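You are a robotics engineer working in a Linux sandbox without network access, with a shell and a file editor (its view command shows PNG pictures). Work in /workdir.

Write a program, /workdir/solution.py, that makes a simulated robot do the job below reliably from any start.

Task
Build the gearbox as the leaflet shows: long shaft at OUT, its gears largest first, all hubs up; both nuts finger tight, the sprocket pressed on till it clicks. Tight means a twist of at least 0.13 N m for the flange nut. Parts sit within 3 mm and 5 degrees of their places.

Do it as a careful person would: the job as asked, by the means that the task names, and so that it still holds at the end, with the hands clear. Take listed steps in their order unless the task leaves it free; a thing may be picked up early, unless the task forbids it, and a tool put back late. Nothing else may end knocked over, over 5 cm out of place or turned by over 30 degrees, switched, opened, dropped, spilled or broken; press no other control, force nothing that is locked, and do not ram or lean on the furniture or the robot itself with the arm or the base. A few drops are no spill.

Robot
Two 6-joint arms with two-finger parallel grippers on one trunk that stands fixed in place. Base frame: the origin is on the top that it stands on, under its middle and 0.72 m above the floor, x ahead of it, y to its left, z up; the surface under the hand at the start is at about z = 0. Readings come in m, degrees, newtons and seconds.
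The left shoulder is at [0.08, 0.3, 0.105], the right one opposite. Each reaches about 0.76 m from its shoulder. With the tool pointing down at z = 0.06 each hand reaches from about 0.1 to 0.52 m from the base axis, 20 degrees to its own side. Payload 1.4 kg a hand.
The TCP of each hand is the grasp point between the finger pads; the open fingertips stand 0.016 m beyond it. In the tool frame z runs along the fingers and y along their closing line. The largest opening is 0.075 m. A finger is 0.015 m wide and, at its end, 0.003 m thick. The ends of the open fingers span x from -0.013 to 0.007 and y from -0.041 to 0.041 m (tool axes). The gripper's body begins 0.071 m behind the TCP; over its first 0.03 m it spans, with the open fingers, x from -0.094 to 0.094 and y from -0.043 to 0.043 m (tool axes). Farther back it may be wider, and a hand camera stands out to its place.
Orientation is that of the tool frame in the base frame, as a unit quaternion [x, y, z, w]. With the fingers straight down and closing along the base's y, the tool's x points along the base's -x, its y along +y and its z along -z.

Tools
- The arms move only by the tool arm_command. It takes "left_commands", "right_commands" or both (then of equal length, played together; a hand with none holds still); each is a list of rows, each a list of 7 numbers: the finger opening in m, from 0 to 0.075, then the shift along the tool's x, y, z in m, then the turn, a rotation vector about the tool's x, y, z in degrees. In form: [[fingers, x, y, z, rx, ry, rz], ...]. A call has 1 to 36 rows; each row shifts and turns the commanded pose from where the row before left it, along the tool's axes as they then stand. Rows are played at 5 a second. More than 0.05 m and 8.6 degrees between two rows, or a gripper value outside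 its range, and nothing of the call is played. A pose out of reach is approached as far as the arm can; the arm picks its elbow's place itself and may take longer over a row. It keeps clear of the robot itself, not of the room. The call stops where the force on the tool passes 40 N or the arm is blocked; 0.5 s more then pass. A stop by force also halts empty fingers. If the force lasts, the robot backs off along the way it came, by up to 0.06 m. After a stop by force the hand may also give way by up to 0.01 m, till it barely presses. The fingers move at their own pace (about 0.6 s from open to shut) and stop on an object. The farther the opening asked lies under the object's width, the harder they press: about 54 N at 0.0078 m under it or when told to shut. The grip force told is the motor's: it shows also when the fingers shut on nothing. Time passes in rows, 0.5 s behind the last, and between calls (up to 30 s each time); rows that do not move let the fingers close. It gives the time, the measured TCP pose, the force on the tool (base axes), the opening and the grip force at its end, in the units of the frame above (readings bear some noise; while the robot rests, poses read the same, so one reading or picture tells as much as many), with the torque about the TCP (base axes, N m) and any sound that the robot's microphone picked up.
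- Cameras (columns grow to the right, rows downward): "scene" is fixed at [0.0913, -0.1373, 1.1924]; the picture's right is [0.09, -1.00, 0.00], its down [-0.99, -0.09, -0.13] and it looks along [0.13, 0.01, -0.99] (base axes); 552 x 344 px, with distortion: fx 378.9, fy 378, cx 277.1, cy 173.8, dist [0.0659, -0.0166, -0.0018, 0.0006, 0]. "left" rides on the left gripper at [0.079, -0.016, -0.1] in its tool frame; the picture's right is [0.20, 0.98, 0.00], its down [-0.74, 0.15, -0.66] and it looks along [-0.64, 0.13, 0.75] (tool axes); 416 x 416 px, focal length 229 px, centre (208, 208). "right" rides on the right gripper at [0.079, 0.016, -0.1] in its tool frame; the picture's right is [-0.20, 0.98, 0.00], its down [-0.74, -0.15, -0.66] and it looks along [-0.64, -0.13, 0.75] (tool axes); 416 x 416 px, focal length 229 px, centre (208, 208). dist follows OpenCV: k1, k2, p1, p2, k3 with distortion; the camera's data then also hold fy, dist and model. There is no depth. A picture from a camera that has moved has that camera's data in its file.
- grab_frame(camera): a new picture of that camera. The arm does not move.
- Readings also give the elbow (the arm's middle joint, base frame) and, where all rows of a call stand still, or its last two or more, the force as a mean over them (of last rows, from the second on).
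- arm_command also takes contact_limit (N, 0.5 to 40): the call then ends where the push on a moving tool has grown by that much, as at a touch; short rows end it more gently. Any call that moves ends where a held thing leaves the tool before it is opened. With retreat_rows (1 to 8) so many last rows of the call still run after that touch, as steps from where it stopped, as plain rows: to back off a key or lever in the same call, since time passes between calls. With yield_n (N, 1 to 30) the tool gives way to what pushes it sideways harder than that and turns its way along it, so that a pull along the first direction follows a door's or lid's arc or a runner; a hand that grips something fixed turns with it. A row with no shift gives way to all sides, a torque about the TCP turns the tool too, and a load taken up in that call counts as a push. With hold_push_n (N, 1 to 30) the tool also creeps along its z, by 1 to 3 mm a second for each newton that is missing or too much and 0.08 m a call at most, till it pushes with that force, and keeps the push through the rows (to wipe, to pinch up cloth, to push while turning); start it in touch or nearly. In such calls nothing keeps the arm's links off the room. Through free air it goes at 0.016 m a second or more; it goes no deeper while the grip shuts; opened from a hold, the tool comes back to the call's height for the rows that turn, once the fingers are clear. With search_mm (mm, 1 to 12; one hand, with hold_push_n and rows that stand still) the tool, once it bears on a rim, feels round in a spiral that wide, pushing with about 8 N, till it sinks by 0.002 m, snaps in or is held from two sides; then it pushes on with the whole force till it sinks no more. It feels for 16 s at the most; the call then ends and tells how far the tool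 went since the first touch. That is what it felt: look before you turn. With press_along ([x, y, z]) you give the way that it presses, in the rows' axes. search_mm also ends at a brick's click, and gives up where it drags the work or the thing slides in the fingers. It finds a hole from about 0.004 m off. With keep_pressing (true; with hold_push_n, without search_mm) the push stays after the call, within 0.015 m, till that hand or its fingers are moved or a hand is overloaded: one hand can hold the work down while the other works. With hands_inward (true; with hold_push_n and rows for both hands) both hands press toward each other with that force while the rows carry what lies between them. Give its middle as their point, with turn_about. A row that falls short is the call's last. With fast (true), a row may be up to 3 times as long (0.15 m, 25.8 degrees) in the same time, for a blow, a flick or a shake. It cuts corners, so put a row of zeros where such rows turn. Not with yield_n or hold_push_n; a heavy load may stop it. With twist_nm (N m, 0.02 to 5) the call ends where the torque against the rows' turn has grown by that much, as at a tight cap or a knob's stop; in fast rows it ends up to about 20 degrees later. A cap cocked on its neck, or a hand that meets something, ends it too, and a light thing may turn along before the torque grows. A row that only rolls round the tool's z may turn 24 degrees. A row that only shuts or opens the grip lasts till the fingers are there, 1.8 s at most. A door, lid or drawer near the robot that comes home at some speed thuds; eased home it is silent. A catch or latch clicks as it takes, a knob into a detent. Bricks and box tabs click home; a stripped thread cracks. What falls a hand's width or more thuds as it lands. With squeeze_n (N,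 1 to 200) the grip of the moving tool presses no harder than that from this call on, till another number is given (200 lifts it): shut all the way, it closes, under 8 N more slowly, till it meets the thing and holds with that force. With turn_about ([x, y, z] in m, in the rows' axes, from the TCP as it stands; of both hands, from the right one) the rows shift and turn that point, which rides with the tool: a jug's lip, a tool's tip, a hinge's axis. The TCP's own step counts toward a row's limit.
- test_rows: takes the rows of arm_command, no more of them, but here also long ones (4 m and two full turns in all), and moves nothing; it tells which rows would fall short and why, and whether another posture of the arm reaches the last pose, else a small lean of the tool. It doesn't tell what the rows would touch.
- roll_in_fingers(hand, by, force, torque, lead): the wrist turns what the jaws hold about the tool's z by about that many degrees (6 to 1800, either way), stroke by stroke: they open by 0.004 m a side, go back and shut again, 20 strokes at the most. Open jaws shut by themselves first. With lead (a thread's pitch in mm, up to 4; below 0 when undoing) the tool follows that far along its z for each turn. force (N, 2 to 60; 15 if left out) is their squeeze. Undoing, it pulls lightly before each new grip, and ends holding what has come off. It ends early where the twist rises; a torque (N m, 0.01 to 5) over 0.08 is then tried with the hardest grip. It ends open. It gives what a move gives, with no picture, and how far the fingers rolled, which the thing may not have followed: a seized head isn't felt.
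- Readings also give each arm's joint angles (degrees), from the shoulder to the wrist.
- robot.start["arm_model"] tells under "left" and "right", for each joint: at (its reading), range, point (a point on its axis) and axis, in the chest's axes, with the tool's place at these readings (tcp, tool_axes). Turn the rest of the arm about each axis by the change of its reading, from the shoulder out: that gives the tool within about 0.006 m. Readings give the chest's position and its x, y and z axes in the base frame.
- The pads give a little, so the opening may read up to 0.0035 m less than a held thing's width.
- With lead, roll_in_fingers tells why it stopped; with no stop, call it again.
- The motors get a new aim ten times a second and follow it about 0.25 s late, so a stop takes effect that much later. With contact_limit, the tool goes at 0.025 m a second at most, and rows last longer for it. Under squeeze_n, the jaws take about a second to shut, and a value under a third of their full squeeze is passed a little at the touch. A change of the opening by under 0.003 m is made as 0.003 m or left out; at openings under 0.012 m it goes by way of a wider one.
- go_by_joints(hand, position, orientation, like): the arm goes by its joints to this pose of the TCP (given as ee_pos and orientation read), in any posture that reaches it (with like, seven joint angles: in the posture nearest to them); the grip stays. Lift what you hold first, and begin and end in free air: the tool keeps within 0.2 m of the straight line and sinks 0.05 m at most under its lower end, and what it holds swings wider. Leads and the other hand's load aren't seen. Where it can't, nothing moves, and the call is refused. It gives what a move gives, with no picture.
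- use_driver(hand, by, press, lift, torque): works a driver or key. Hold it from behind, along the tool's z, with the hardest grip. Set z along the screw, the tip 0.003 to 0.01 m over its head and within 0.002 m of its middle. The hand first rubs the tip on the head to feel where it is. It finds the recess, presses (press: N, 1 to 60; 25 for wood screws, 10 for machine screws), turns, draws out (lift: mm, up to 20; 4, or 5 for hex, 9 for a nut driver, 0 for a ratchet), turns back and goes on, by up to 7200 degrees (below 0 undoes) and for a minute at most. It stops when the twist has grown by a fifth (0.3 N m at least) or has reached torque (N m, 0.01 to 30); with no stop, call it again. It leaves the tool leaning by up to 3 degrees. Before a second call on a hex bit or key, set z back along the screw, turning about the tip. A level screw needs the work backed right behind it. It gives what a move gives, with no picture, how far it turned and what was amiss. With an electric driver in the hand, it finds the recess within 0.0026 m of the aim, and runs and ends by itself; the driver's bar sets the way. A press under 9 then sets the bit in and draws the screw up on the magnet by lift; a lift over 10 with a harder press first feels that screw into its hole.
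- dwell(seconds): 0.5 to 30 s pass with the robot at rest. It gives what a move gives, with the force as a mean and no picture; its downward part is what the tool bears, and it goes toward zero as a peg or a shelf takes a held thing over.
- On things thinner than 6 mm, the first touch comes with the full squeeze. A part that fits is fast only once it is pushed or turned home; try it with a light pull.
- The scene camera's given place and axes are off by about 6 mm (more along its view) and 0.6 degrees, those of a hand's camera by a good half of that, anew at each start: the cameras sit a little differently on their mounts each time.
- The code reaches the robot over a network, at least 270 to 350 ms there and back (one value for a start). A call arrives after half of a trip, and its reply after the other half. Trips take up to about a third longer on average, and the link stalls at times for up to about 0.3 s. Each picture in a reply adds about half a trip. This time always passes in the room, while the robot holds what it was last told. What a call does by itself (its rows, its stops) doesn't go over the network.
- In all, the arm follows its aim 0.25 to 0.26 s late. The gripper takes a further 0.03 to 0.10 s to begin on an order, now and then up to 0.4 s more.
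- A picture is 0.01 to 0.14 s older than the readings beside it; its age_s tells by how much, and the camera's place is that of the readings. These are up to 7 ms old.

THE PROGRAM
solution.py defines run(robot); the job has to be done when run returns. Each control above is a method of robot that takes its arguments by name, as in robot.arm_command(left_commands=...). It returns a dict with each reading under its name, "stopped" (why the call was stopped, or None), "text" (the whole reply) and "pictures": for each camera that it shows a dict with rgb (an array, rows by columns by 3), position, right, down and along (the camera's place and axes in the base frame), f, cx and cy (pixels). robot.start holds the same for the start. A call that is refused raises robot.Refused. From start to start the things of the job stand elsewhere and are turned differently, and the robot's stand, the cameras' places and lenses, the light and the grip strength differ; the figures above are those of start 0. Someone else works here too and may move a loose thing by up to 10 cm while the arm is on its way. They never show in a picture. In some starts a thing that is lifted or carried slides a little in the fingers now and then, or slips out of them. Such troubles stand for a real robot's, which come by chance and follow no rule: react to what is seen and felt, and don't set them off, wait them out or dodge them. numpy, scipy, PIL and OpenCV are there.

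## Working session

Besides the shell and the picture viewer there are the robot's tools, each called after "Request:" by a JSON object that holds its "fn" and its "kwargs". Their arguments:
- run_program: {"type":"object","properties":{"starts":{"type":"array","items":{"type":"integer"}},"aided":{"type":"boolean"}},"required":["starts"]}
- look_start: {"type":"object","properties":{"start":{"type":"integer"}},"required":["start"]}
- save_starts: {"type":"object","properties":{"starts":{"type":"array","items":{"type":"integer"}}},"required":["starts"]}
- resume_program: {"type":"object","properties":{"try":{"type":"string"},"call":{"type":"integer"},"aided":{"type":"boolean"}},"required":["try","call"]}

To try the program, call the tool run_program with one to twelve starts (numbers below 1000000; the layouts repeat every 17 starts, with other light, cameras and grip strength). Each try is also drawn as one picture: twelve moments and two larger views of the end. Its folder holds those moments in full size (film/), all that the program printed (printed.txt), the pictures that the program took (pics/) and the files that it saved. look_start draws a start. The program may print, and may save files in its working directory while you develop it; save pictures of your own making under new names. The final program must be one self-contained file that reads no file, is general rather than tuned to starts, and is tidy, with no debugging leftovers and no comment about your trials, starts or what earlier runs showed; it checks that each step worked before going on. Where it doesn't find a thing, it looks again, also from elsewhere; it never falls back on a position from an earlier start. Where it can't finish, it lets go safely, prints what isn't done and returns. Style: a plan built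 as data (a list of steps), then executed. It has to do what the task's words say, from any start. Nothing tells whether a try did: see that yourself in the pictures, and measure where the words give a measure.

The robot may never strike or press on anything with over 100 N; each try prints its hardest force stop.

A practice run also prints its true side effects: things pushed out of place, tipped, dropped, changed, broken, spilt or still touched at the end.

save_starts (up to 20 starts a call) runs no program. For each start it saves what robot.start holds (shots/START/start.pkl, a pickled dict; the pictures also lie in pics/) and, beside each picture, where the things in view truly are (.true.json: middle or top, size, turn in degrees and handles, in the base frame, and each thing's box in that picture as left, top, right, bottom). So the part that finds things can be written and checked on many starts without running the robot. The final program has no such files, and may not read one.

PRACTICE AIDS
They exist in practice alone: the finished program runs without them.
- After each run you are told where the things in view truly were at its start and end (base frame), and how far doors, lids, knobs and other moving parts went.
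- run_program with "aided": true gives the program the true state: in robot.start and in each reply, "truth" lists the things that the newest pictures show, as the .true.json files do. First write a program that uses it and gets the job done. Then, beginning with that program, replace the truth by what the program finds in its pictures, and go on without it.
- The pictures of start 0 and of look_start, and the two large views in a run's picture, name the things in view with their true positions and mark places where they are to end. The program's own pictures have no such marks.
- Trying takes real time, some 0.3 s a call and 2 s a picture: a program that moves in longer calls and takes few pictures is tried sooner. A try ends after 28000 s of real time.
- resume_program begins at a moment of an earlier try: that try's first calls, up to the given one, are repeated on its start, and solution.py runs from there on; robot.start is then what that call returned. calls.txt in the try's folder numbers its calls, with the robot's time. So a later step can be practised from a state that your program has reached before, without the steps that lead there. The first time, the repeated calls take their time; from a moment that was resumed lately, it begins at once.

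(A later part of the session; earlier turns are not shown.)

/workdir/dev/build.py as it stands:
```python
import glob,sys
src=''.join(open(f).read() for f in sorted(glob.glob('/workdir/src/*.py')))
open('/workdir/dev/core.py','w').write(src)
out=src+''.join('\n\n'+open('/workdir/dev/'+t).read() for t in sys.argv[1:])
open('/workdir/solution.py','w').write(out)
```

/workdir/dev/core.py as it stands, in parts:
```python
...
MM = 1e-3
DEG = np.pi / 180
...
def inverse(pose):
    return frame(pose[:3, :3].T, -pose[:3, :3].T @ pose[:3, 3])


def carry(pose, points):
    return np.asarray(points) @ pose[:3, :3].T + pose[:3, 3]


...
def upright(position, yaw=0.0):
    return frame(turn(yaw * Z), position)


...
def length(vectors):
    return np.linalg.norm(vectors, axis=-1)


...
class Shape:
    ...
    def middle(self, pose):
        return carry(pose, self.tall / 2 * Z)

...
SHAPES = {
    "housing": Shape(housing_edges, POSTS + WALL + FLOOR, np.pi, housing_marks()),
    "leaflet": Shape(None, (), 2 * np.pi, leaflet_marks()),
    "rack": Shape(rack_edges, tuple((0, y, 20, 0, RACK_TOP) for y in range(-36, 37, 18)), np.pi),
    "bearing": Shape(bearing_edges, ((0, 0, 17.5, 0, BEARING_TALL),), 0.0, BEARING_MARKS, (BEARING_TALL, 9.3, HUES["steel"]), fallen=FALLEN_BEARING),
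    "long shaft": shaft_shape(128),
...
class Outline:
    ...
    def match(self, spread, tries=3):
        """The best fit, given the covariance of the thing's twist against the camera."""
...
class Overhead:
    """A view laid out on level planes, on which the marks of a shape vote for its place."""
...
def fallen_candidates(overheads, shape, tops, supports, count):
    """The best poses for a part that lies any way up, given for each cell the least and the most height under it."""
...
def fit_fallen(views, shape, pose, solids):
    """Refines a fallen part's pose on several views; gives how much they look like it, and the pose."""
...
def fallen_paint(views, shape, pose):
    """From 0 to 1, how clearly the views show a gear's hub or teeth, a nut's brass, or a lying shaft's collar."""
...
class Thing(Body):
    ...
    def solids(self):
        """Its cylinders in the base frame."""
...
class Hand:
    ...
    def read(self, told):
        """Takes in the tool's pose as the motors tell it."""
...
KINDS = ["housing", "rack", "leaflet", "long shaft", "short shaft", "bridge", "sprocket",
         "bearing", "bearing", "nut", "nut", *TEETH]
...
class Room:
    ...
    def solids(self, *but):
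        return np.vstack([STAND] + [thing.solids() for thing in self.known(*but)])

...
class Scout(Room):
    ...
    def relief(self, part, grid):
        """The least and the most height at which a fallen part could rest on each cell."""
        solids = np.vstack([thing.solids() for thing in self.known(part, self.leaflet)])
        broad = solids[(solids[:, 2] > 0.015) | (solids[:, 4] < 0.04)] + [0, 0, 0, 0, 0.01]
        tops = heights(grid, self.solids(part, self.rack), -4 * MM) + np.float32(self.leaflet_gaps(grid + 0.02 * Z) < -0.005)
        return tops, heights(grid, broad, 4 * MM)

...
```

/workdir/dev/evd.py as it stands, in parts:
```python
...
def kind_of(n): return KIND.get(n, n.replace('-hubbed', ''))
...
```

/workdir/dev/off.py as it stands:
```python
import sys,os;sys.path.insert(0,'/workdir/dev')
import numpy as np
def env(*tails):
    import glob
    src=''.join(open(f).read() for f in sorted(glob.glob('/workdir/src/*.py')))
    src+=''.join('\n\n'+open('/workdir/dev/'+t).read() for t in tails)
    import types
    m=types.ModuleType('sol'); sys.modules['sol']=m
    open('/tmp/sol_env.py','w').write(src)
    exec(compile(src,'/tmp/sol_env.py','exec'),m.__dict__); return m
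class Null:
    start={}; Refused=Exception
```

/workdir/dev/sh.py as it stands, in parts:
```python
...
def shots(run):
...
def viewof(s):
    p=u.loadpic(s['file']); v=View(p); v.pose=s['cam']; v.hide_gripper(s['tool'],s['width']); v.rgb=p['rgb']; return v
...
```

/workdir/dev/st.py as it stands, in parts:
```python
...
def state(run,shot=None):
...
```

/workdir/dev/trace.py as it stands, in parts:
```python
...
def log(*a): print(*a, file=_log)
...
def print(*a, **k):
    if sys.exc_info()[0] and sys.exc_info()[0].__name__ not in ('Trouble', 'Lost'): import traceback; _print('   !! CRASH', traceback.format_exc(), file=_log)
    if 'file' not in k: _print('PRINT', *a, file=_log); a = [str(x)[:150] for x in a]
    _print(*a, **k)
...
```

```bash
cd /workdir && sed -n '/^== small red/,/^== small yellow/p' runs/036_start30/log.txt | cut -c1-210
```

```text
== small red gear on the IN side 1055.6 call 374
  376 look r97 [True] small red gear [  -0.2    0.3  -45.2 -145.   138.3    0.6] at [ 168.8 -177.4    0.1] true [ 178. -178.] z[ 0. 19.] tilt 0 yaw 73.0
  378 look r98 [True] small red gear [  -0.2    0.3  -45.2 -145.   138.5    0.7] at [ 168.7 -177.2    0.1] true [ 178. -178.] z[ 0. 19.] tilt 0 yaw 73.0
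  380 close_on right small red gear w 24.5 tilt 0 yaw 30 at [ 169.  -177.8    0.1]
   ~~ 382 {'heard': 'thud'} None [ 283.1 -160.4  167.2] [-1.   0.3  0.1] [ 7.3 -8.8]
DROP small red gear in [ 284.3 -160.9   -0.6] 
PRINT small red gear on the IN side: injected drop
  392 look r99 [] 
  392 adopt small green gear True [ 542.  -345.3]
  394 look r100 [] 
  394 adopt large green gear True [260.6 -24.2]
  397 look r101 [] 
  397 adopt bridge True [ 315.9 -284.2]
  397 inspect small red gear at [ 286.8 -156.9  145.5] -> True fallen True lean 114 [ 372.7 -185.9   39.3] 
  399 look r102 [True] small red gear [ 14.5 111.9 -11.8 -21.5 -10.   37.1] at [ 361.2 -194.1   36.5] 
  401 look r103 [False] small red gear [ 14.5 111.9 -11.8 -21.4 -10.   37.1] at [ 361.2 -194.1   36.5] 
   !! 401 pick_fallen the small red gear is not where it was
PRINT small red gear on the IN side: the small red gear is not where it was
  408 look r104 [] 
  408 adopt large yellow gear True [ 406.6 -454.7]
  408 adopt small green gear True [ 542.6 -346.7]
  410 look r105 [] 
  410 adopt sprocket True [ 528.5 -206.6]
  410 adopt large blue gear True [100.5 -76.6]
  412 look r106 [] 
  412 adopt sprocket True [ 528.6 -205.6]
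  412 adopt large yellow gear True [ 406.6 -453.6]
  412 adopt small green gear True [ 544.6 -345.6]
  412 inspect small red gear at [ 361.2 -194.1   36.5] -> True fallen True lean 137 [ 383.9 -191.7   41.2] 
  415 look l107 [True] small red gear [ 31.3 134.4 -19.7  -4.2 -12.9  47.3] at [ 375.6 -184.6   46.6] 
  418 look l108 [True] small red gear [ 31.5 134.8 -19.6  -4.5 -13.   46.3] at [ 375.4 -184.8   45.6] 
  424 pick_fallen left small red gear w 14.0 lean 137 alpha 108 at [ 384.6 -186.6   40.6] 
  428 look l109 [False] small red gear [ 22.4  52.8 -41.6 -74.1 176.7  40.3] at [ 191.8 -100.3   39.7] 
  432 put_down [ 200. -100.    6.] yaw 0 pitch 56 tilt 52
  435 look l110 [] 
  437 look l111 [] 
  439 look l112 [] 
  439 inspect small red gear at [ 200.5 -103.9    0. ] -> True fallen True lean 159 [149.4 -81.   14.1] true [161. -79.] z[ 0. 19.] tilt 180 yaw -104.0
  443 look r113 [False] small red gear [160.6  63.3 -30.4 -87.6 222.3  23.6] at [150.  -77.7  23. ] true [161. -79.] z[ 0. 19.] tilt 180 yaw -104.0
   !! 443 pick_fallen the small red gear is not where it was
PRINT small red gear on the IN side: the small red gear is not where it was
  450 look r114 [] 
  450 adopt small yellow gear True [130.7  31.1]
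  452 look r115 [] 
  454 look r116 [] 
  454 inspect small red gear at [150.  -77.7  23. ] -> True fallen True lean 180 [150.  -79.    9.5] true [161. -79.] z[ 0. 19.] tilt 180 yaw -104.0
  456 look r117 [True] small red gear [172.4 -51.4  -2.8 -82.5 219.1  19.2] at [156.  -76.4  18.5] true [161. -79.] z[ 0. 19.] tilt 180 yaw -104.0
  459 look r118 [True] small red gear [172.3 -51.2  -3.  -83.  219.5  19.7] at [155.4 -76.6  19. ] true [161. -79.] z[ 0. 19.] tilt 180 yaw -104.0
  462 pick_fallen right small red gear w 37.8 lean 178 alpha -134 at [154.7 -76.    9.5] true [160. -79.] z[ 0. 19.] tilt 180 yaw -104.0
  465 look r119 [True] small red gear [-108.7  -28.4 -113.  -206.4 -101.5   41.3] at [ 295.9 -390.4   40.5] true [ 308. -383.] z[17. 73.] tilt 89 yaw 165.0
  469 put_down [ 300. -380.    0.] yaw -105 pitch -88 tilt 47
  472 look r120 [] 
  472 adopt large red gear True [ 469.2 -551.7]
  474 look r121 [] 
  474 adopt large yellow gear True [ 406.  -455.5]
  476 look r122 [] 
  476 adopt large red gear True [ 469.4 -554.5]
  476 adopt sprocket True [ 527.4 -206.5]
  476 inspect small red gear at [ 299.7 -379.4    0. ] -> True fallen True lean 90 [ 300.9 -379.6   20. ] true [ 309. -380.] z[-8. 47.] tilt 90 yaw 165.0
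  478 look r123 [True] small red gear [ -24.4   87.8   24.3 -204.5 -102.4   21.3] at [ 297.8 -389.6   20.4] true [ 309. -380.] z[-8. 47.] tilt 90 yaw 165.0
  481 look r124 [True] small red gear [ -24.3   87.9   24.1 -204.3 -102.1   21.6] at [ 297.8 -389.2   20.8] true [ 309. -380.] z[-8. 47.] tilt 90 yaw 165.0
  481 adopt large yellow gear True [ 408.7 -458.5]
  486 pick_fallen right small red gear w 37.8 lean 90 alpha -60 at [ 299.8 -380.    20.8] true [ 309. -380.] z[-8. 47.] tilt 90 yaw 165.0
  488 look r125 [True] small red gear [ -24.2   -5.7 -148.1 -197.4  -97.3   25.4] at [ 299.2 -381.    24.5] true [ 309. -379.] z[16. 50.] tilt 17 yaw -157.0
  492 put_down [ 300. -380.    0.] yaw -105 pitch -16 tilt 45
  496 look r126 [] 
  496 adopt large red gear True [ 468.4 -551.5]
  496 adopt small red gear True [ 302.4 -377.5]
  496 inspect small red gear at [ 300.4 -380.5    0. ] -> True fallen False lean 0 [ 303.1 -377.7    9.5] true [ 312. -378.] z[ 0. 19.] tilt 0 yaw -158.0
  499 look r127 [True] small red gear [  -0.    -0.   -45.2 -191.6  -97.5    0.8] at [ 303.4 -377.    -0.1] true [ 312. -378.] z[ 0. 19.] tilt 0 yaw -158.0
  501 look r128 [True] small red gear [   0.1    0.   -45.2 -191.5  -97.5    0.8] at [ 303.4 -376.9   -0.1] true [ 312. -378.] z[ 0. 19.] tilt 0 yaw -158.0
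  503 close_on right small red gear w 24.8 tilt 5 yaw -15 at [ 303.3 -377.2   -0.1]
  505 look r129 [True, True] small red gear [ -3.9  -1.1  51.9   0.2  21.  147.9] at [ 354.7 -157.5  147.1] true [ 362. -159.] z[146. 168.] tilt 5 yaw -60.0
  509 look r130 [True, True] small red gear [ -0.3   0.   52.5   0.4  26.5 124.9] at [ 350.9 -153.5  124. ] true [ 359. -154.] z[124. 144.] tilt 2 yaw -60.0
  511 look r131 [True, True] small red gear [ -0.5   0.2  52.5   0.   25.5 125.4] at [ 351.3 -154.4  124.6] true [ 360. -155.] z[124. 145.] tilt 2 yaw -60.0
  513 look r132 [True, True] small red gear [ -0.2   0.1  52.4   0.   25.  126.1] at [ 351.7 -154.7  125.3] true [ 360. -156.] z[125. 146.] tilt 2 yaw -60.0
  514 push aim 113.1 got [  0.1   0.   52.3   0.2  24.2 115.8] F [ 0.7 -0.3 -0.1]
  516 push aim 42.4 got [ 0.1 -0.4 52.5  0.4 25.2 45.9] F [-1.2  0.9 -0.6]
  520 look r133 [True] small red gear [ 0.9  0.3 52.5 -0.1 25.  31.6] at [ 351.6 -154.8   30.8] true [ 361. -156.] z[31. 50.] tilt 0 yaw -59.0
  520 lies_home True
== large red gear on the OUT side 1555.5 call 520
  522 look r134 [True] large red gear [  -0.1   -0.   -45.1 -202.1 -339.4    1. ] at [ 467.4 -555.     0. ] true [ 477. -555.] z[ 0. 19.] tilt 0 yaw 172.0
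  525 look r135 [True] large red gear [  -0.2   -0.1  -45.1 -201.7 -339.5    1. ] at [ 467.7 -554.8   -0. ] true [ 477. -555.] z[ 0. 19.] tilt 0 yaw 172.0
  528 close_on right large red gear w 25.2 tilt 30 yaw -30 at [ 467.6 -554.9   -0. ]
   ~~ 529 {'stopped in row 5 (right hand)': 'the held thing left the tool; the commanded pose is now the measured one'} stopped in row 5 (right hand): the held thing left the tool; the comma [ 465.  -552.3  134
PRINT large red gear on the OUT side: the right arm was stopped: stopped in row 5 (right hand): the held thing left the tool; the commanded pose is now the measured one
  536 look r136 [] 
  536 adopt large red gear True [ 468.7 -552.5]
  536 adopt small blue gear True [ 634.7 -392.5]
  536 inspect large red gear at [ 468.  -554.   105.9] -> True fallen False lean 0 [ 469.8 -554.1    9.5] true [ 476. -552.] z[ 0. 19.] tilt 0 yaw 168.0
  539 look r137 [True] large red gear [  -0.1   -0.1  -45.1 -201.7 -337.3    1.1] at [ 466.2 -553.2    0.1] true [ 476. -552.] z[ 0. 19.] tilt 0 yaw 168.0
  541 look r138 [True] large red gear [  -0.2   -0.2  -45.1 -201.6 -337.5    1. ] at [ 466.4 -553.3    0.1] true [ 476. -552.] z[ 0. 19.] tilt 0 yaw 168.0
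  543 close_on right large red gear w 24.8 tilt 30 yaw -30 at [ 466.3 -553.4    0.1]
  547 look r139 [True, False] large red gear [ -0.6   0.3  22.5  -2.  -24.7 171.3] at [ 385.5 -191.2  170.5] true [ 394. -193.] z[170. 190.] tilt 1 yaw -125.0
  551 look r140 [True, False] large red gear [ -0.2  -0.2  22.4   1.9 -24.8 148.6] at [ 388.3 -188.5  147.8] true [ 396. -190.] z[147. 168.] tilt 1 yaw -125.0
  554 look r141 [True, False] large red gear [  0.4  -0.4  22.6   0.2 -24.1 147.7] at [ 386.7 -189.2  146.9] true [ 395. -191.] z[147. 166.] tilt 0 yaw -125.0
  558 look r142 [True, False] large red gear [ -0.2   0.1  22.3  -0.2 -26.2 148.5] at [ 387.9 -191.1  147.7] true [ 396. -193.] z[147. 167.] tilt 1 yaw -126.0
  559 push aim 134.8 got [  0.    0.3  22.3  -0.2 -25.8 134.8] F [ 0.7  0.3 -1.2]
  561 push aim 29.3 got [ -0.4  -0.2  22.3   1.7 -26.7  32. ] F [-0.5 -0.6 -2.1]
  565 look r143 [True] large red gear [  3.7  -2.5  22.1  -0.4 -26.3  30.1] at [ 387.7 -191.2   29.2] true [ 400. -193.] z[27. 46.] tilt 0 yaw -126.0
  565 lies_home False
  570 close_on right large red gear w 24.5 tilt 30 yaw 38 at [ 387.  -190.2   29.2]
  572 push aim 29.3 got [  0.3   0.8  22.1  -3.9 -24.4  29.9] F [ 0.5 -0.3  1.3]
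  576 look r144 [True] large red gear [  0.3  -0.2  22.1   0.2 -25.4  26.9] at [ 387.5 -190.    26.1] true [ 395. -192.] z[27. 46.] tilt 0 yaw -126.0
  576 lies_home True
== small yellow gear on the IN side 1661.8 call 576
```

```bash
cd /workdir && sed -n '/^== nut on the IN/,$p' runs/036_start26/log.txt | cut -c1-200 | head -24; echo; sed -n '/^== nut on the IN/,$p' runs/036_start24/log.txt | grep -v "\[\] $" | cut -c1-200 | head -50
```

```text
== nut on the IN side 1883.1 call 756
  759 look l170 [True] nut [  -0.2    0.3   30.3  -67.9 -261.     0.3] at [156.6 -13.4  -0.3] true [160. -18.] z[ 0. 12.] tilt 0 yaw -134.0
  761 look l171 [True] nut [  -0.2    0.3   30.3  -68.1 -261.3    0.3] at [156.2 -13.5  -0.3] true [160. -18.] z[ 0. 12.] tilt 0 yaw -134.0
  764 close_on left nut w 14.1 tilt 15 yaw -103 at [155.6 -13.3  -0.3]
   ~~ 767 {'heard': 'thud, thud'} None [359.  150.2 169.6] [-1.4  0.1 -0.8] [3.3 1.4]
DROP nut in [358.7 149.6  -0.6] 
PRINT nut on the IN side: injected drop
  777 look l172 [] 
  779 look l173 [] 
  781 look l174 [] 
  781 inspect nut at [359.1 150.4 150.1] -> True fallen True lean 158 [364.6 170.3  18.3] 
  783 look l175 [True] nut [-56.9 151.4   4.2 -45.8  14.5  22.9] at [362.7 170.7  22.3] 
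  785 look l176 [True] nut [-56.5 151.3   2.2 -45.9  14.6  23.3] at [362.6 170.9  22.6] 
  791 pick_fallen left nut w 24.3 lean 157 alpha 134 at [360.7 173.1  15. ] true [369. 158.] z[11. 23.] tilt 180 yaw -56.0
   ~~ 792 {'stopped in row 6 (left hand)': 'the force on the tool passed its limit at 46 N (the readings are from after the stop); the'} stopped in row 6 (left hand): the force on the tool passed its 
   !! 792 put_down the left arm was stopped: stopped in row 6 (left hand): the force on the tool passed its limit at 46 N (the readings are from after the stop); the commanded pose is now the measured
PRINT nut on the IN side: the left arm was stopped: stopped in row 6 (left hand): the force on the tool passed its limit at 46 N (the readings are from after the stop); the commanded pose is now the m
   ~~ 794 {'stopped in row 7 (left hand)': 'the force on the tool passed its limit at 46 N (the readings are from after the stop); the'} stopped in row 7 (left hand): the force on the tool passed its 
   ~~ 795 {'stopped in row 4 (left hand)': 'the force on the tool passed its limit at 48 N (the readings are from after the stop); the'} stopped in row 4 (left hand): the force on the tool passed its 
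   !! 795 put_down the left arm was stopped: stopped in row 4 (left hand): the force on the tool passed its limit at 48 N (the readings are from after the stop); the commanded pose is now the measured
PRINT nut on the IN side: the left arm was stopped: stopped in row 4 (left hand): the force on the tool passed its limit at 48 N (the readings are from after the stop); the commanded pose is now the m
   ~~ 797 {'stopped in row 8 (left hand)': 'the force on the tool passed its limit at 42 N (the readings are from after the stop); the'} stopped in row 8 (left hand): the force on the tool passed its 
   ~~ 798 {'stopped in row 4 (left hand)': 'the force on the tool passed its limit at 48 N (the readings are from after the stop); the'} stopped in row 4 (left hand): the force on the tool passed its 
   !! 798 put_down the left arm was stopped: stopped in row 4 (left hand): the force on the tool passed its limit at 48 N (the readings are from after the stop); the commanded pose is now the measured

== nut on the IN side 1926.7 call 790
  793 look r181 [True] nut [  -0.1    0.   -35.4 -240.2  -40.     0.3] at [ 170.4 -277.8   -0.3] true [ 156. -280.] z[ 0. 12.] tilt 0 yaw -95.0
  795 look r182 [True] nut [  -0.1   -0.   -35.5 -240.   -39.9    0.4] at [ 170.5 -277.7   -0.3] true [ 156. -280.] z[ 0. 12.] tilt 0 yaw -95.0
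  799 close_on right nut w 13.9 tilt 24 yaw -4 at [ 170.5 -278.    -0.3]
  801 look r183 [True] nut [   0.1   -0.4   25.4 -188.1  113.6   22.4] at [ 219.1 -123.2   21.7] true [ 208. -128.] z[21. 33.] tilt 1 yaw -35.0
  805 put_down [ 220. -120.    0.] yaw 56 pitch 0 tilt 24
  808 look r184 [True] nut [   0.1    0.    25.8 -185.3  115.7    0.7] at [ 221.9 -120.9   -0. ] true [ 210. -125.] z[ 0. 12.] tilt 0 yaw -36.0
  811 look r185 [True] nut [   0.     0.    25.4 -185.4  115.9    0.7] at [ 221.7 -120.8    0. ] true [ 210. -125.] z[ 0. 12.] tilt 0 yaw -36.0
  816 close_on right nut w 13.9 tilt 15 yaw 57 at [ 221.5 -120.6    0. ]
   ~~ 818 {'heard': 'thud'} None [ 353.3 -221.1  171.3] [-0.8  0.3  0.3] [-0.7  3.1]
DROP nut in [ 356.7 -220.7   -0.6] 
PRINT nut on the IN side: injected drop
  832 adopt nut True [ 304.5 -265.2]
  832 inspect nut at [ 355.7 -221.6  150.7] -> True fallen True lean 141 [ 369.3 -245.5   18.4] 
  834 look r189 [None] nut [  7.8 141.3 -12.8 -44.2 -10.8  23.7] at [ 365.7 -244.4   23.1] 
  837 look r190 [False] nut [  7.8 141.3 -12.8 -44.2 -10.8  23.6] at [ 365.7 -244.4   23.1] 
   !! 837 pick_fallen the nut is not where it was
PRINT nut on the IN side: the nut is not where it was
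  846 adopt sprocket True [ 518.8 -557.1]
  848 inspect nut at [ 365.7 -244.4   23.1] -> True fallen True lean 171 [ 364.7 -243.3   19.2] 
  852 look l194 [None] nut [  -6.  -171.6   -4.9  -44.2  -10.2   25.8] at [ 365.6 -243.7   25.2] 
  855 look l195 [None] nut [  -6.  -171.6   -4.9  -44.1  -10.3   25.7] at [ 365.6 -243.7   25.2] 
   !! 861 pick_fallen the fingers did not close on the nut as they should
PRINT nut on the IN side: the fingers did not close on the nut as they should
   ~~ 867 {'stopped in row 12 (left hand)': 'the arm was blocked (hand on something outside); the commanded pose is now the measured on'} stopped in row 12 (left hand): the arm was blocked (hand on so
  873 adopt sprocket True [ 520.5 -557.1]
  878 inspect nut at [ 365.6 -243.7   25.2] -> True fallen True lean 173 [ 367.3 -240.8   17.8] 
  883 look r199 [True] nut [  3.8 179.4  -4.6 -43.8  -5.6  32.5] at [ 365.8 -238.8   31.9] 
  886 look r200 [True] nut [  3.7 179.7  -4.5 -44.1  -5.3  34. ] at [ 365.5 -238.6   33.5] 
   !! 892 pick_fallen the fingers did not close on the nut as they should
PRINT nut on the IN side: the fingers did not close on the nut as they should
  906 inspect nut at [ 365.5 -238.6   33.5] -> True fallen True lean 150 [ 368.6 -243.3   19.9] 
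  911 look l204 [None] nut [ 41.6 144.6 -12.4 -43.7  -8.5  25.7] at [ 366.  -241.7   25.1] 
  914 look l205 [None] nut [ 41.6 144.6 -12.4 -43.7  -8.5  25.7] at [ 366.  -241.7   25.1] 
   !! 920 pick_fallen the fingers did not close on the nut as they should
PRINT nut on the IN side: the fingers did not close on the nut as they should
  934 inspect nut at [ 366.  -241.7   25.1] -> True fallen True lean 179 [ 364.  -262.4   18.3] true [ 350. -269.] z[11. 23.] tilt 180 yaw -28.0
  936 look r209 [True] nut [-171.9   42.9    1.4  -46.1  -32.1   30.3] at [ 364.1 -265.3   29.7] true [ 350. -269.] z[11. 23.] tilt 180 yaw -28.0
  938 look r210 [True] nut [-172.2   43.     2.2  -46.1  -32.2   31.1] at [ 364.2 -265.5   30.5] true [ 350. -269.] z[11. 23.] tilt 180 yaw -28.0
   ~~ 943 {'stopped in row 3 (right hand)': 'the force on the tool passed its limit at 44 N (the readings are from after the stop); the'} stopped in row 3 (right hand): the force on the tool passed it
   !! 943 pick_fallen the right arm was stopped: stopped in row 3 (right hand): the force on the tool passed its limit at 44 N (the readings are from after the stop); the commanded pose is now the mea
PRINT nut on the IN side: the right arm was stopped: stopped in row 3 (right hand): the force on the tool passed its limit at 44 N (the readings are from after the stop); the commanded pose is now the
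  950 look r211 [False] nut [-172.2   43.     2.2  -46.1  -32.2   31.1] at [ 364.1 -265.5   30.5] true [ 350. -269.] z[11. 23.] tilt 180 yaw -28.0
   !! 950 pick_fallen the nut is not where it was
PRINT nut on the IN side: the nut is not where it was
  957 adopt sprocket True [ 518.6 -555.3]
  961 inspect nut at [ 364.1 -265.5   30.5] -> True fallen True lean 151 [ 366.3 -263.6   20. ] true [ 350. -269.] z[11. 23.] tilt 180 yaw -28.0
  963 look r215 [False] nut [ 33.3 147.2   3.8 -46.8 -30.   25.8] at [ 363.4 -263.3   25.2] true [ 350. -269.] z[11. 23.] tilt 180 yaw -28.0
   !! 963 pick_fallen the nut is not where it was
PRINT nut on the IN side: the nut is not where it was
```

```bash
cd /workdir && sed -n '/^== small blue/,$p' runs/036_start19/log.txt | grep -v "\[\] $" | grep -v -E "^   !!|adopt (sprocket|nut|bridge|.* green)" | cut -c1-200 | head -60
```

```text
== small blue gear on the OUT side 1596.1 call 645
  649 look r152 [True] small blue gear [  -0.2   -0.2   -0.   -53.8 -449.4    0.6] at [ 337.8 -290.4   -0. ] true [ 341. -287.] z[ 0. 19.] tilt 0 yaw 119.0
  652 look r153 [True] small blue gear [  -0.2   -0.2   -0.   -54.1 -449.1    0.7] at [ 337.2 -290.2    0.1] true [ 341. -287.] z[ 0. 19.] tilt 0 yaw 119.0
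  654 close_on right small blue gear w 25.0 tilt 0 yaw 0 at [ 337.3 -289.7    0.1]
  656 look r154 [True] small blue gear [  -0.6    0.5   59.9 -173.2 -183.    17.3] at [218.1 -24.1  16.7] true [222. -22.] z[15. 35.] tilt 1 yaw 179.0
  660 put_down [220. -20.   0.] yaw 60 pitch 0 tilt 1
  664 look l155 [True] small blue gear [  -0.1   -0.    60.  -171.  -178.5    0.7] at [220.3 -19.6   0.1] true [224. -18.] z[ 0. 19.] tilt 0 yaw 179.0
  666 look l156 [True] small blue gear [   0.     0.    60.  -171.2 -178.3    0.7] at [220.  -19.4   0.2] true [224. -18.] z[ 0. 19.] tilt 0 yaw 179.0
  668 close_on left small blue gear w 25.0 tilt 15 yaw -60 at [220.7 -19.    0.2]
DROP small blue gear in [403.3 108.9  -0.6] true [423.  90.] z[ 0. 58.] tilt 126 yaw 167.0
PRINT small blue gear on the OUT side: injected drop
  684 inspect small blue gear at [403.2 107.7 142.8] -> True fallen True lean 124 [419.   87.6  31.4] true [423.  90.] z[ 0. 58.] tilt 126 yaw 167.0
  687 look r160 [True] small blue gear [ 90.6 102.5 -53.9  30.1 -61.8  36.2] at [421.3  97.   35.6] true [423.  90.] z[ 0. 58.] tilt 126 yaw 167.0
  690 look r161 [True] small blue gear [ 89.9 102.3 -53.5  28.9 -60.7  35.6] at [420.1  98.1  35. ] true [423.  90.] z[ 0. 58.] tilt 126 yaw 167.0
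   ~~ 695 {'stopped in row 2 (right hand)': 'the force on the tool passed its limit at 41 N (the readings are from after the stop); the'} stopped in row 2 (right hand): the force on the tool passed it
PRINT small blue gear on the OUT side: the right arm was stopped: stopped in row 2 (right hand): the force on the tool passed its limit at 41 N (the readings are from after the stop); the commanded po
PRINT small blue gear on the OUT side: found no way to take the fallen small blue gear
  715 inspect small blue gear at [420.1  98.1  35. ] -> True fallen True lean 119 [355.1 131.2  56.2] true [423.  90.] z[ 0. 58.] tilt 126 yaw 167.0
  718 look r165 [True] small blue gear [-13.5 112.8  -7.6 -43.6 -27.6  64.2] at [347.7 131.4  63.7] true [423.  90.] z[ 0. 58.] tilt 126 yaw 167.0
  721 look r166 [True] small blue gear [-13.4 114.6  -7.2 -44.5 -26.3  60.4] at [346.8 132.8  59.8] true [423.  90.] z[ 0. 58.] tilt 126 yaw 167.0
PRINT small blue gear on the OUT side: the fingers did not close on the small blue gear as they should
  739 inspect small blue gear at [346.8 132.8  59.8] -> True fallen True lean 173 [375.9 142.9  99. ] true [423.  90.] z[ 0. 58.] tilt 126 yaw 167.0
  742 look l170 [False] small blue gear [  13.6 -179.1  -10.8  -15.3  -17.3  109. ] at [376.  141.8 108.5] true [423.  90.] z[ 0. 58.] tilt 126 yaw 167.0
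PRINT small blue gear on the OUT side: the small blue gear is not where it was
  753 inspect small blue gear at [376.  141.8 108.5] -> True fallen True lean 160 [424.1  86.7  21.7] true [423.  90.] z[ 0. 58.] tilt 126 yaw 167.0
  756 look l174 [True] small blue gear [  1.1 160.1  -4.1  27.7 -65.   29.7] at [419.   94.2  29.2] true [423.  90.] z[ 0. 58.] tilt 126 yaw 167.0
  759 look l175 [False] small blue gear [  1.1 160.1  -4.1  27.7 -65.   29.7] at [418.9  94.2  29.1] true [423.  90.] z[ 0. 58.] tilt 126 yaw 167.0
PRINT small blue gear on the OUT side: the small blue gear is not where it was
  771 inspect small blue gear at [418.9  94.2  29.1] -> True fallen True lean 120 [362.1  94.   44.5] true [423.  90.] z[ 0. 58.] tilt 126 yaw 167.0
  775 look l179 [False] small blue gear [-43.2 112.8  16.1 -36.  -69.9  49.8] at [355.3  89.4  49.3] true [423.  90.] z[ 0. 58.] tilt 126 yaw 167.0
PRINT small blue gear on the OUT side: the small blue gear is not where it was
  786 inspect small blue gear at [355.3  89.4  49.3] -> True fallen True lean 137 [426.2  82.1  22.2] true [423.  90.] z[ 0. 58.] tilt 126 yaw 167.0
  790 look r183 [True] small blue gear [-103.3  100.8   32.9   33.2  -76.9   31.1] at [424.4  82.3  30.5] true [423.  90.] z[ 0. 58.] tilt 126 yaw 167.0
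  793 look r184 [True] small blue gear [-104.6  101.2   34.    33.6  -76.9   31.3] at [424.8  82.4  30.8] true [423.  90.] z[ 0. 58.] tilt 126 yaw 167.0
  799 pick_fallen right small blue gear w 36.1 lean 141 alpha 172 at [427.1  86.1  21.8] true [424.  90.] z[ 0. 58.] tilt 131 yaw 167.0
  803 look r185 [False] small blue gear [  16.   114.9   -9.1 -139.1 -154.2   46. ] at [252.2   5.   45.6] true [279.  -4.] z[-9. 55.] tilt 92 yaw -14.0
  807 put_down [260.    0.    7.1] yaw -15 pitch 116 tilt 53
  817 inspect small blue gear at [260.    3.1   0. ] -> True fallen True lean 180 [273.4 -31.1   9.5] 
  819 look l189 [True] small blue gear [ 179.4   14.     0.5 -119.  -188.8   19.5] at [272.3 -29.5  19.1] 
  822 look l190 [True] small blue gear [-179.4  -14.    -0.4 -119.  -188.9   19.4] at [272.3 -29.6  19. ] 
  828 pick_fallen left small blue gear w 45.2 lean 180 alpha 136 at [272.8 -32.5   9.5] true [278. -33.] z[ 0. 20.] tilt 179 yaw 31.0
  832 look l191 [True] small blue gear [ -10.8   83.9   13.3 -139.1 -156.2   41.1] at [252.2   3.   40.7] true [266.   6.] z[ 9. 72.] tilt 82 yaw -55.0
  836 put_down [260.   0.   1.] yaw 15 pitch 84 tilt 53
  843 inspect small blue gear at [260.5  -0.2   0. ] -> True fallen True lean 168 [302.5   9.8  12. ] true [307.  10.] z[ 0. 19.] tilt 180 yaw -134.0
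  845 look l195 [True] small blue gear [  -3.3 -176.6   -3.9  -86.1 -152.3   20. ] at [305.2   6.9  19.5] true [307.  10.] z[ 0. 19.] tilt 180 yaw -134.0
  848 look l196 [True] small blue gear [  -3.4 -177.2   -3.2  -85.9 -152.4   19.9] at [305.4   6.8  19.5] true [307.  10.] z[ 0. 19.] tilt 180 yaw -134.0
  850 pick_fallen left small blue gear w 45.8 lean 177 alpha -129 at [304.6   6.9  10. ] true [308.  10.] z[ 0. 19.] tilt 180 yaw -134.0
  852 look l197 [True] small blue gear [-103.5  -30.5 -113.5 -119.5 -143.7   38.6] at [271.8  15.5  38.2] true [283.  22.] z[15. 66.] tilt 86 yaw 122.0
  856 put_down [280.  20.   0.] yaw -150 pitch -80 tilt 52
  863 inspect small blue gear at [281.2  17.4   0. ] -> True fallen True lean 180 [319.3  37.6   9.6] true [324.  39.] z[ 0. 19.] tilt 180 yaw 113.0
  865 look l201 [True] small blue gear [-179.2  -13.     0.2  -67.6 -120.9   19.6] at [323.7  38.3  19.2] true [324.  39.] z[ 0. 19.] tilt 180 yaw 113.0
  868 look l202 [True] small blue gear [-179.   -13.     0.7  -67.8 -120.5   19.8] at [323.5  38.7  19.4] true [324.  39.] z[ 0. 19.] tilt 180 yaw 113.0
  871 pick_fallen left small blue gear w 45.8 lean 179 alpha -135 at [322.7  40.4   9.9] true [324.  40.] z[ 0. 19.] tilt 180 yaw 113.0
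  873 look l203 [True] small blue gear [-102.9  -30.3 -113.2 -119.4 -142.2   36.1] at [271.8  17.1  35.7] true [283.  23.] z[15. 63.] tilt 85 yaw -58.0
  877 put_down [280.  20.   0.] yaw -150 pitch -84 tilt 51
  884 inspect small blue gear at [281.2  17.7   0. ] -> True fallen True lean 180 [322.1  39.6   9.5] 
  886 look l207 [True] small blue gear [-179.1   -5.     0.7  -66.8 -119.4   19.7] at [324.4  39.9  19.3] 
  889 look l208 [True] small blue gear [-179.2   -5.     1.2  -66.3 -118.6   19.7] at [324.9  40.6  19.3] 
  895 pick_fallen left small blue gear w 45.8 lean 180 alpha -136 at [324.4  41.3   9.8] true [326.  41.] z[ 0. 19.] tilt 180 yaw -44.0
   ~~ 896 {'stopped in row 29 (left hand)': 'the held thing left the tool; the commanded pose is now the measured one'} stopped in row 29 (left hand): the held thing left the tool; the comma [269.5  1
```

```bash
cd /workdir && sed -n '/^== large green/,$p' runs/036_start22/log.txt | grep -E "DROP|inspect|PRINT|~~" | cut -c1-180 | head -14; echo; sed -n '/^== long shaft/,/^== small red/p' runs/036_start19/log.txt | grep -E "DROP|inspect|PRINT|~~|pick_fallen|put_down|look.*shaft" | grep -v "^   !!" | cut -c1-200 | head -40
```

```text
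   ~~ 651 {'heard': 'thud, thud'} None [351.9 185.3 170.9] [ 0.9  0.6 -0.3] [-0.3 -1.5]
DROP large green gear in [350.8 186.   -0.4] true [-1454.   196.] z[-728. -644.] tilt 90 yaw -1.0
PRINT large green gear on the IN side: injected drop
  665 inspect large green gear at [354.1 185.1 148.6] -> True fallen True lean 136 [383.5 157.5  86.7] 
PRINT large green gear on the IN side: the large green gear is not where it was
  682 inspect large green gear at [383.9 151.8  95.6] -> False fallen True lean 135 [390.1 154.2  88.8] 
  734 inspect large green gear at [478.9 231.2  -0.4] -> False fallen True lean 135 [390.1 154.2  88.8] 
  741 inspect large green gear at [479.4  91.2  -0.4] -> True fallen True lean 118 [410.  114.5  96.3] 
PRINT large green gear on the IN side: the large green gear is not where it was
  760 inspect large green gear at [418.4 114.3 100.7] -> False fallen True lean 118 [410.  114.5  96.3] 
  768 inspect large green gear at [399.2 161.1  -0.5] -> True fallen True lean 149 [385.  168.4 103.3] 
PRINT large green gear on the IN side: the large green gear is not where it was
  781 inspect large green gear at [389.9 167.9 111.5] -> False fallen True lean 149 [385.  168.4 103.3] 
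  797 inspect large green gear at [469.6  65.3  30. ] -> False fallen True lean 149 [385.  168.4 103.3] 

  203 look l56 [True] long shaft [  0.2   0.   -0.2 115.5 172.6   6.2] at [507.4 332.6   6. ] true [510. 332.] z[  6. 134.] tilt 0 yaw -90.0
  206 look l57 [True] long shaft [  0.2  -0.   -0.2 115.6 172.6   6.2] at [507.5 332.6   6. ] true [510. 332.] z[  6. 134.] tilt 0 yaw -90.0
   ~~ 215 {'heard': 'thud'} None [407.1 148.8 214.5] [ 1.8 -1.   0.7] [-2.3 -7. ]
DROP long shaft in [408.  148.1  -0.2] true [370. 163.] z[22. 52.] tilt 89 yaw -110.0
PRINT long shaft on the OUT side: injected drop
  230 inspect long shaft at [417.8 145.5 145.3] -> True fallen True lean 89 [369.6 161.5  35.3] true [370. 163.] z[22. 52.] tilt 89 yaw -110.0
  232 look l61 [True] long shaft [-111.1   16.   121.2   35.6  -19.8   41.4] at [427.5 139.6  41.1] true [370. 163.] z[22. 52.] tilt 89 yaw -110.0
  235 look l62 [True] long shaft [-110.8   13.5  119.8   36.5  -20.8   40.9] at [428.5 138.7  40.6] true [370. 163.] z[22. 52.] tilt 89 yaw -110.0
PRINT long shaft on the OUT side: the fingers did not close on the long shaft as they should
  251 inspect long shaft at [428.5 138.7  40.6] -> True fallen True lean 85 [370.6 157.2  34.1] true [371. 159.] z[22. 52.] tilt 89 yaw -108.0
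  257 look r66 [True] long shaft [-107.6   18.5  124.3   41.1  -23.    32.4] at [432.9 136.2  32.1] true [371. 159.] z[22. 52.] tilt 89 yaw -108.0
  260 look r67 [True] long shaft [-107.5   18.5  124.1   40.4  -22.8   32.6] at [432.2 136.3  32.4] true [371. 159.] z[22. 52.] tilt 89 yaw -108.0
  263 pick_fallen right long shaft w 13.8 lean 82 alpha -29 at [373.2 157.3  41.4] true [371. 161.] z[22. 51.] tilt 89 yaw -109.0
  266 look r68 [True] long shaft [  -0.8    0.5  -30.6 -230.6 -121.5   14.8] at [161.4  37.3  14.6] true [161.  42.] z[ 17. 148.] tilt 7 yaw -110.0
  269 look r69 [True] long shaft [  -0.3    0.2  -30.4 -231.3 -120.1    7. ] at [160.7  38.7   6.8] true [159.  43.] z[ 10. 140.] tilt 7 yaw -110.0
  273 put_down [160.  40.   0.] yaw -30 pitch 0 tilt 29
  278 look l70 [False] long shaft [   0.     0.   -30.  -231.1 -116.9    0.3] at [160.9  41.9   0. ] true [91. 63.] z[-5. 26.] tilt 92 yaw -105.0
PRINT long shaft on the OUT side: the long shaft is not where it was
  288 inspect long shaft at [160.9  41.9   0. ] -> True fallen True lean 92 [87.8 61.3 10.2] true [91. 63.] z[-5. 26.] tilt 92 yaw -105.0
  290 look l74 [True] long shaft [-122.4   15.7  116.8 -241.7 -116.6   12.5] at [150.   42.1  12.1] true [91. 63.] z[-5. 26.] tilt 92 yaw -105.0
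  293 look l75 [True] long shaft [-122.1   15.9  116.8 -242.  -116.8   12.6] at [149.6  41.9  12.1] true [91. 63.] z[-5. 26.] tilt 92 yaw -105.0
   ~~ 294 {'left hand out of reach, approached as fa': "row 2 (row 2: the arm would meet the robot's body; short by 0.014 m and 0.0 degrees)"} left hand out of reach, approached as far as the arm can 
PRINT long shaft on the OUT side: the left arm was stopped: left hand out of reach, approached as far as the arm can
  303 look r76 [False] long shaft [-122.1   15.9  116.8 -242.  -116.8   12.5] at [149.5  41.9  12.1] true [91. 63.] z[-5. 26.] tilt 92 yaw -105.0
PRINT long shaft on the OUT side: the long shaft is not where it was
  314 inspect long shaft at [149.5  41.9  12.1] -> True fallen True lean 92 [88.6 62.4 10.1] true [91. 63.] z[-5. 26.] tilt 92 yaw -105.0
  317 look l80 [True] long shaft [-122.5   16.   116.5 -238.8 -114.2   12.2] at [153.   44.5  11.8] true [91. 63.] z[-5. 26.] tilt 92 yaw -105.0
  319 look l81 [True] long shaft [-122.7   16.1  116.1 -238.2 -114.3   11.6] at [153.6  44.4  11.2] true [91. 63.] z[-5. 26.] tilt 92 yaw -105.0
  321 pick_fallen left long shaft w 14.0 lean 93 alpha -81 at [92.3 59.7  7.7] true [91. 64.] z[-5. 25.] tilt 92 yaw -105.0
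  323 look l82 [True] long shaft [ -57.   -74.3  -58.2 -214.2 -179.7   29.4] at [177.7 -20.9  28.9] true [161.  49.] z[18. 47.] tilt 88 yaw -165.0
  326 look l83 [True] long shaft [ -57.6  -74.9  -58.3 -215.3 -178.1   17.2] at [176.6 -19.3  16.7] true [161.  51.] z[ 6. 33.] tilt 89 yaw -166.0
  330 put_down [160.  40.   0.] yaw -75 pitch -90 tilt 12
  337 inspect long shaft at [159.5  38.1   0. ] -> True fallen True lean 92 [151.5  42.7  10.1] true [155.  46.] z[-9. 30.] tilt 92 yaw -165.0
  339 look l87 [True] long shaft [ -80.7   64.2   77.4 -224.8 -179.9   12.5] at [167.  -21.2  12.1] true [155.  46.] z[-9. 30.] tilt 92 yaw -165.0
  342 look l88 [True] long shaft [ -80.5   64.1   77.5 -224.5 -180.1   12.2] at [167.3 -21.4  11.8] true [155.  46.] z[-9. 30.] tilt 92 yaw -165.0
  348 pick_fallen left long shaft w 14.0 lean 92 alpha -67 at [153.3  40.3   9.3] true [155.  46.] z[-9. 30.] tilt 92 yaw -165.0
  352 look l89 [True] long shaft [   0.4    1.2   60.3 -231.3 -137.1   12.3] at [160.2  21.7  11.9] true [165.  24.] z[ 14. 142.] tilt 1 yaw -66.0
  354 look l90 [True] long shaft [  -0.2    1.    60.8 -230.9 -137.1   10. ] at [160.5  21.8   9.5] true [164.  24.] z[ 10. 138.] tilt 1 yaw -66.0
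  358 put_down [160.  20.   0.] yaw 60 pitch 0 tilt 65
  362 look l91 [True] long shaft [   0.1    0.2   58.1 -231.2 -139.     0.5] at [160.3  19.8   0.1] true [164.  21.] z[  0. 128.] tilt 0 yaw -67.0
```

```bash
cd /workdir && ls -t dev/*.py | head -40 | tr '\n' ' '; echo; cat dev/st.py; grep -l "fit_fallen" dev/*.py; grep -h -c "\[True, False\]" runs/033*/log.txt | tr '\n' ' '; grep -h -c "\[True, True\]" runs/033*/log.txt | tr '\n' ' '; grep -h -c "\[True, None\]" runs/033*/log.txt | tr '\n' ' '; echo; grep -h " pick_fallen [lr]" runs/03*/log.txt | awk '{ $1=""; print }' | sed -E 's/ pick_fallen (left|right) //; s/ lean.*//' | sort | awk -F' w ' '{a[$1]=a[$1]" "$2} END{for(k in a) print k":"a[k]}'
```

```text
dev/x16.py dev/core.py dev/solution_run035.py dev/trace.py dev/t45.py dev/t44.py dev/t43.py dev/t42.py dev/x18.py dev/t41.py dev/t40.py dev/gfit3.py dev/gfit2.py dev/gfit.py dev/x17.py dev/x14.py dev/t38.py dev/t39.py dev/x15.py dev/st.py dev/t37.py dev/t36.py dev/rp.py dev/t35.py dev/t34.py dev/sh.py dev/t33.py dev/t31.py dev/t32.py dev/t30.py dev/fake.py dev/x13.py dev/t29.py dev/t28.py dev/t27.py dev/t26.py dev/xs.py dev/x12.py dev/t25.py dev/sum.py 
"""loads a state of a run offline and puts poses of a picture in"""
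from sh import *
import u
M=env('common.py'); globals().update({k:v for k,v in vars(M).items() if not k.startswith('__')})
def state(run,shot=None):
    S=shots(run); n=S[shot-1]['n'] if shot else 1e9
    fs=[f for f in glob.glob(f'/workdir/runs/{run}/state_*') if int(os.path.basename(f).split('_')[1])<=n]
    job=load(Null(),max(fs,key=lambda f:int(os.path.basename(f).split('_')[1])))
    if shot:
        s=S[shot-1]
        for t,p in zip(job.things,s['poses']):
            t.known=p is not None
            if t.known: t.parent,t.local=None,p
    return job
dev/core.py
dev/solution_run035.py
dev/t31.py
dev/t34.py
0 0 0 0 0 0 0 0 0 0 8 8 6 6 5 9 7 5 5 7 18 18 21 18 18 17 17 21 18 18 
small yellow gear: 24.8 40.3 43.2 43.4 43.7
small blue gear: 36.1 45.2 45.8 45.8 45.8 45.9 46.1
nut: 14.1 15.8 18.4 18.6 19.8 24.3
small red gear: 14.0 37.8 37.8 38.2 38.4 38.7
long shaft: 10.8 12.3 13.8 13.9 14.0 14.0 14.0 14.0 14.0 14.1 14.2
large green gear: 66.2
large blue gear: 25.2 64.8
small green gear: 24.5
bearing: 13.2 33.6 33.6 33.6 33.8 34.6
short shaft: 13.8 13.9 14.0 14.0 14.0 14.0 14.1 14.1 14.2 14.3
large red gear: 25.2
```

```bash
cd /workdir && cat dev/t34.py; cat dev/sh.py | head -50
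```

```text
from t31 import *
def collar(view,pose):
    aside=np.cross(pose[:3,2],view.eye-pose[:3,3]); aside/=length(aside)
    spine=carry(pose,np.outer((SHAFT_PIN+COLLAR_TOP)/2+np.arange(-9,10),MM*Z))
    pixels=view.project(spine+np.multiply.outer([-10.2*MM,10.2*MM],aside)[:,None])
    strip=sample(view.image,pixels)
    bump=length((strip[:,5:-5]-(strip[:,:-10]+strip[:,10:])/2)*[1,2,2])-length((strip[:,:-10]-strip[:,10:])*[1,2,2])/2
    return (np.clip(bump,0,.3)*view.shows(pixels).all(1)[:,None]).mean(0).max()
def flipped(shape,pose): return pose@frame(DOWN,shape.tall*Z)
C=[('024_start8',4,(38,39,40),(495,402)),('024_start8',4,(43,44,45),(449,386)),('024_start8',4,(50,51,52),(360,380)),('024_start8',4,(57,58,59),(363,380)),('024_start8',3,(71,72,73),(400,400)),
   ('024_start1',3,(70,71,72),(403,-249)),('024_start1',3,(81,82,83),(230,-90)),('024_start1',3,(77,78),(203,-78))]
for run,j,d in cases(['023_start20','023_start26','023_start28']):
    if 'shaft' in KINDS[d['k']]: C.append((run,d['k'],[i+1 for i in d['shots'][:3]],d['spot'][:2]*1e3))
out=[]
for n,(run,k,idx,at) in enumerate(C):
    if n%2!=int(sys.argv[1]): continue
    S=shots(run); ss=[S[i-1] for i in idx]; V=[viewof(s) for s in ss]; shape=SHAPES[KINDS[k]].lying; room=room_of(ss[-1],k); part=room.things[k]
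    O=[Overhead(v,np.array(at)*MM,.09+shape.tall/2,2*MM+shape.tall/150) for v in V]
    c=fallen_candidates(O,shape,*room.relief(part,O[0].grid),24)
    c=sorted([(v,*fit_fallen(V,shape,p,room.solids())) for v,p in c],key=lambda x:-x[0]*x[1])
    v,m,p=c[0]; m2,p2=fit_fallen(V,shape,flipped(shape,p),room.solids())
    print(n,run,'%.2f*%.2f'%(v,m),fmt(shape,p),'flip %.2f'%m2,fmt(shape,p2),'collar',[round(float(collar(x,p)),2) for x in V],[round(float(collar(x,flipped(shape,p))),2) for x in V],flush=True)
    out.append((n,[paint(x,shape,p,room.solids(),70,1.4) for x in V]))
pickle.dump(out,open('/tmp/t34_%s.pkl'%sys.argv[1],'wb'))
"""sh.py run:idx[:thing] ... -> mosaic of hand pictures with overlays"""
from off import *
import u,pickle,glob,cv2
os.chdir('/tmp'); globals().update({k:v for k,v in vars(env()).items() if not k.startswith('__')})
_c={}
def shots(run):
    if run not in _c:
        d='/workdir/runs/'+run
        S=pickle.load(open(d+'/shots.pkl','rb'))
        fs=sorted([f for f in glob.glob(d+'/pics/*.png') if 'scene' not in f and '/000_' not in f],key=lambda f:int(os.path.basename(f).split('_')[0]))
        assert len(fs)==len(S),(len(fs),len(S))
        for s,f in zip(S,fs): s['file']=f
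        _c[run]=S
    return _c[run]
def viewof(s):
    p=u.loadpic(s['file']); v=View(p); v.pose=s['cam']; v.hide_gripper(s['tool'],s['width']); v.rgb=p['rgb']; return v
def solids_of(s,*but):
    out=[]
    for k,p in enumerate(s['poses']):
        if p is None or k in but: continue
        t=Thing(Belief(),KINDS[k]); t.local=p; out.append(t.solids())
    return np.vstack(out)
def draw(s,ks,half=60,scale=4,poses=None,lines=True):
    v=viewof(s); poses=poses or s['poses']
    c=np.int32(v.project(carry(poses[ks[0]],[0,0,SHAPES[KINDS[ks[0]]].tall/2 if SHAPES[KINDS[ks[0]]].solids else 0]))) if half<208 else np.array([208,208])
    c=np.clip(c,half,416-half); o=c-half
    im=cv2.resize(v.rgb[o[1]:o[1]+2*half,o[0]:o[0]+2*half],None,fx=scale,fy=scale,interpolation=cv2.INTER_CUBIC)
    im=np.uint8(255*(im/255.)**.8)
    if lines:
      for k in ks:
        px=Outline(v,SHAPES[KINDS[k]].lying if lean_of(poses[k])>.35 else SHAPES[KINDS[k]],poses[k],solids_of(s,k)).lay(np.zeros(6))[0]
        for p in px: cv2.circle(im,tuple(np.int32((p-o)*scale)),1,(0,255,255) if k else (255,0,255),-1)
    return im
if __name__=='__main__':
    n,half,scale=int(sys.argv[1]),int(sys.argv[2]),float(sys.argv[3]); ims=[]
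    for a in sys.argv[4:]:
        run,i,*k=a.split(':'); s=shots(run)[int(i)-1]
        ks=[int(x) for x in k if x!='n'] or [x for x,_ in s['seen'][1:2]]+[0]
        ims.append(draw(s,ks,half,scale,lines='n' not in k))
    u.mosaic(ims,n)
```

```bash
cd /workdir/dev && cat > t46.py <<'E'
"""replays the inspections of runs; stores candidates"""
from st import *
import re
def cases(runs):
    for run in runs:
        L=open(f'/workdir/runs/{run}/log.txt').read().split('\n'); S=shots(run)
        for l in L:
            m=re.match(r'\s+(\d+) inspect (.*?) at \[(.*?)\] -> (\w+) fallen (\w+) lean (\d+)',l)
            if not m: continue
            n,kind=int(m[1]),m[2]; idx=[i for i,s in enumerate(S) if s['n']<=n][-3:]
            ks=[k for k,name in enumerate(KINDS) if name==kind and all(S[i].get('poses',[0]*30)[k] is None for i in idx)]
            if not ks: continue
            yield run,n,ks[0],idx,np.array(m[3].split(),float)*MM
HP={0:(.395,-.24,0),1:(.395,-.24,0),7:(.395,-.24,0),16:(.395,-.24,0),9:(.3927,.1163,-45),14:(.322,.1163,-45),13:(.378,-.173,45)}
for k in (2,4,5,6,8,10): HP[k]=(.395,.16,0)
for k in (3,11,12,15): HP[k]=(.345,.11,0)
def truth_of(run,S,idx,k):
    h=HP[int(run.split('start')[1])%17]; T=S[idx[-1]]['poses'][0]@inverse(upright([h[0],h[1],0],h[2]*DEG))
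    for i in list(idx[::-1])+list(range(idx[-1]+1,min(idx[-1]+8,len(S)))):
        ts=[t for t in S[i].get('truth') or [] if kind_of(t['name'])==KINDS[k]]
        ts=[(carry(T,t['centre']),t['tilt']) for t in ts]
        others=[SHAPES[KINDS[j]].middle(p) for j,p in enumerate(S[idx[-1]]['poses']) if p is not None and KINDS[j]==KINDS[k]]
        ts=[t for t in ts if all(length(t[0]-o)>.015 for o in others)]
        if ts: return ts[0]
if __name__=='__main__':
    runs=sorted(os.path.basename(d) for p in sys.argv[2:] for d in glob.glob('/workdir/runs/'+p+'*'))
    out=[]
    for c,(run,n,k,idx,at) in enumerate(cases(runs)):
        if c%2!=int(sys.argv[1]): continue
        S=shots(run); job=state(run,idx[-1]+1); part=job.things[k]; shape=part.shape.lying
        if length((at-job.housing.position)[:2])>.2: continue
        V=[viewof(S[i]) for i in idx]; solids=job.solids(part)
        O=[Overhead(v,at,.09+shape.tall/2,2*MM+shape.tall/150) for v in V]
        C=[]
        for vote,pose in fallen_candidates(O,shape,*job.relief(part,O[0].grid),40):
            if fallen_paint(V,shape,pose)>.1: C.append((float(vote),*fit_fallen(V,shape,pose,solids)))
            else: C.append((float(vote),0,pose))
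        out.append(dict(run=run,n=n,k=k,idx=idx,at=at,C=C,truth=truth_of(run,S,idx,k),solids=solids,housing=job.housing.pose))
        print(run,n,KINDS[k],len(C),flush=True)
        pickle.dump(out,open('/tmp/t46_%s.pkl'%sys.argv[1],'wb'))
E
python build.py >/dev/null; (OMP_NUM_THREADS=1 timeout 3000 python t46.py 0 036 > /tmp/a0.txt 2>&1 &) ; OMP_NUM_THREADS=1 timeout 570 python t46.py 1 036 > /tmp/a1.txt 2>&1; tail -3 /tmp/a0.txt /tmp/a1.txt; wc -l /tmp/a?.txt; grep -c " inspect " ../runs/036*/log.txt
```

```text
  16 /tmp/a0.txt
  15 /tmp/a1.txt
  31 total
../runs/036_start19/log.txt:20
../runs/036_start22/log.txt:34
../runs/036_start24/log.txt:17
../runs/036_start26/log.txt:11
../runs/036_start28/log.txt:7
../runs/036_start30/log.txt:24tail: option used in invalid context -- 3
```

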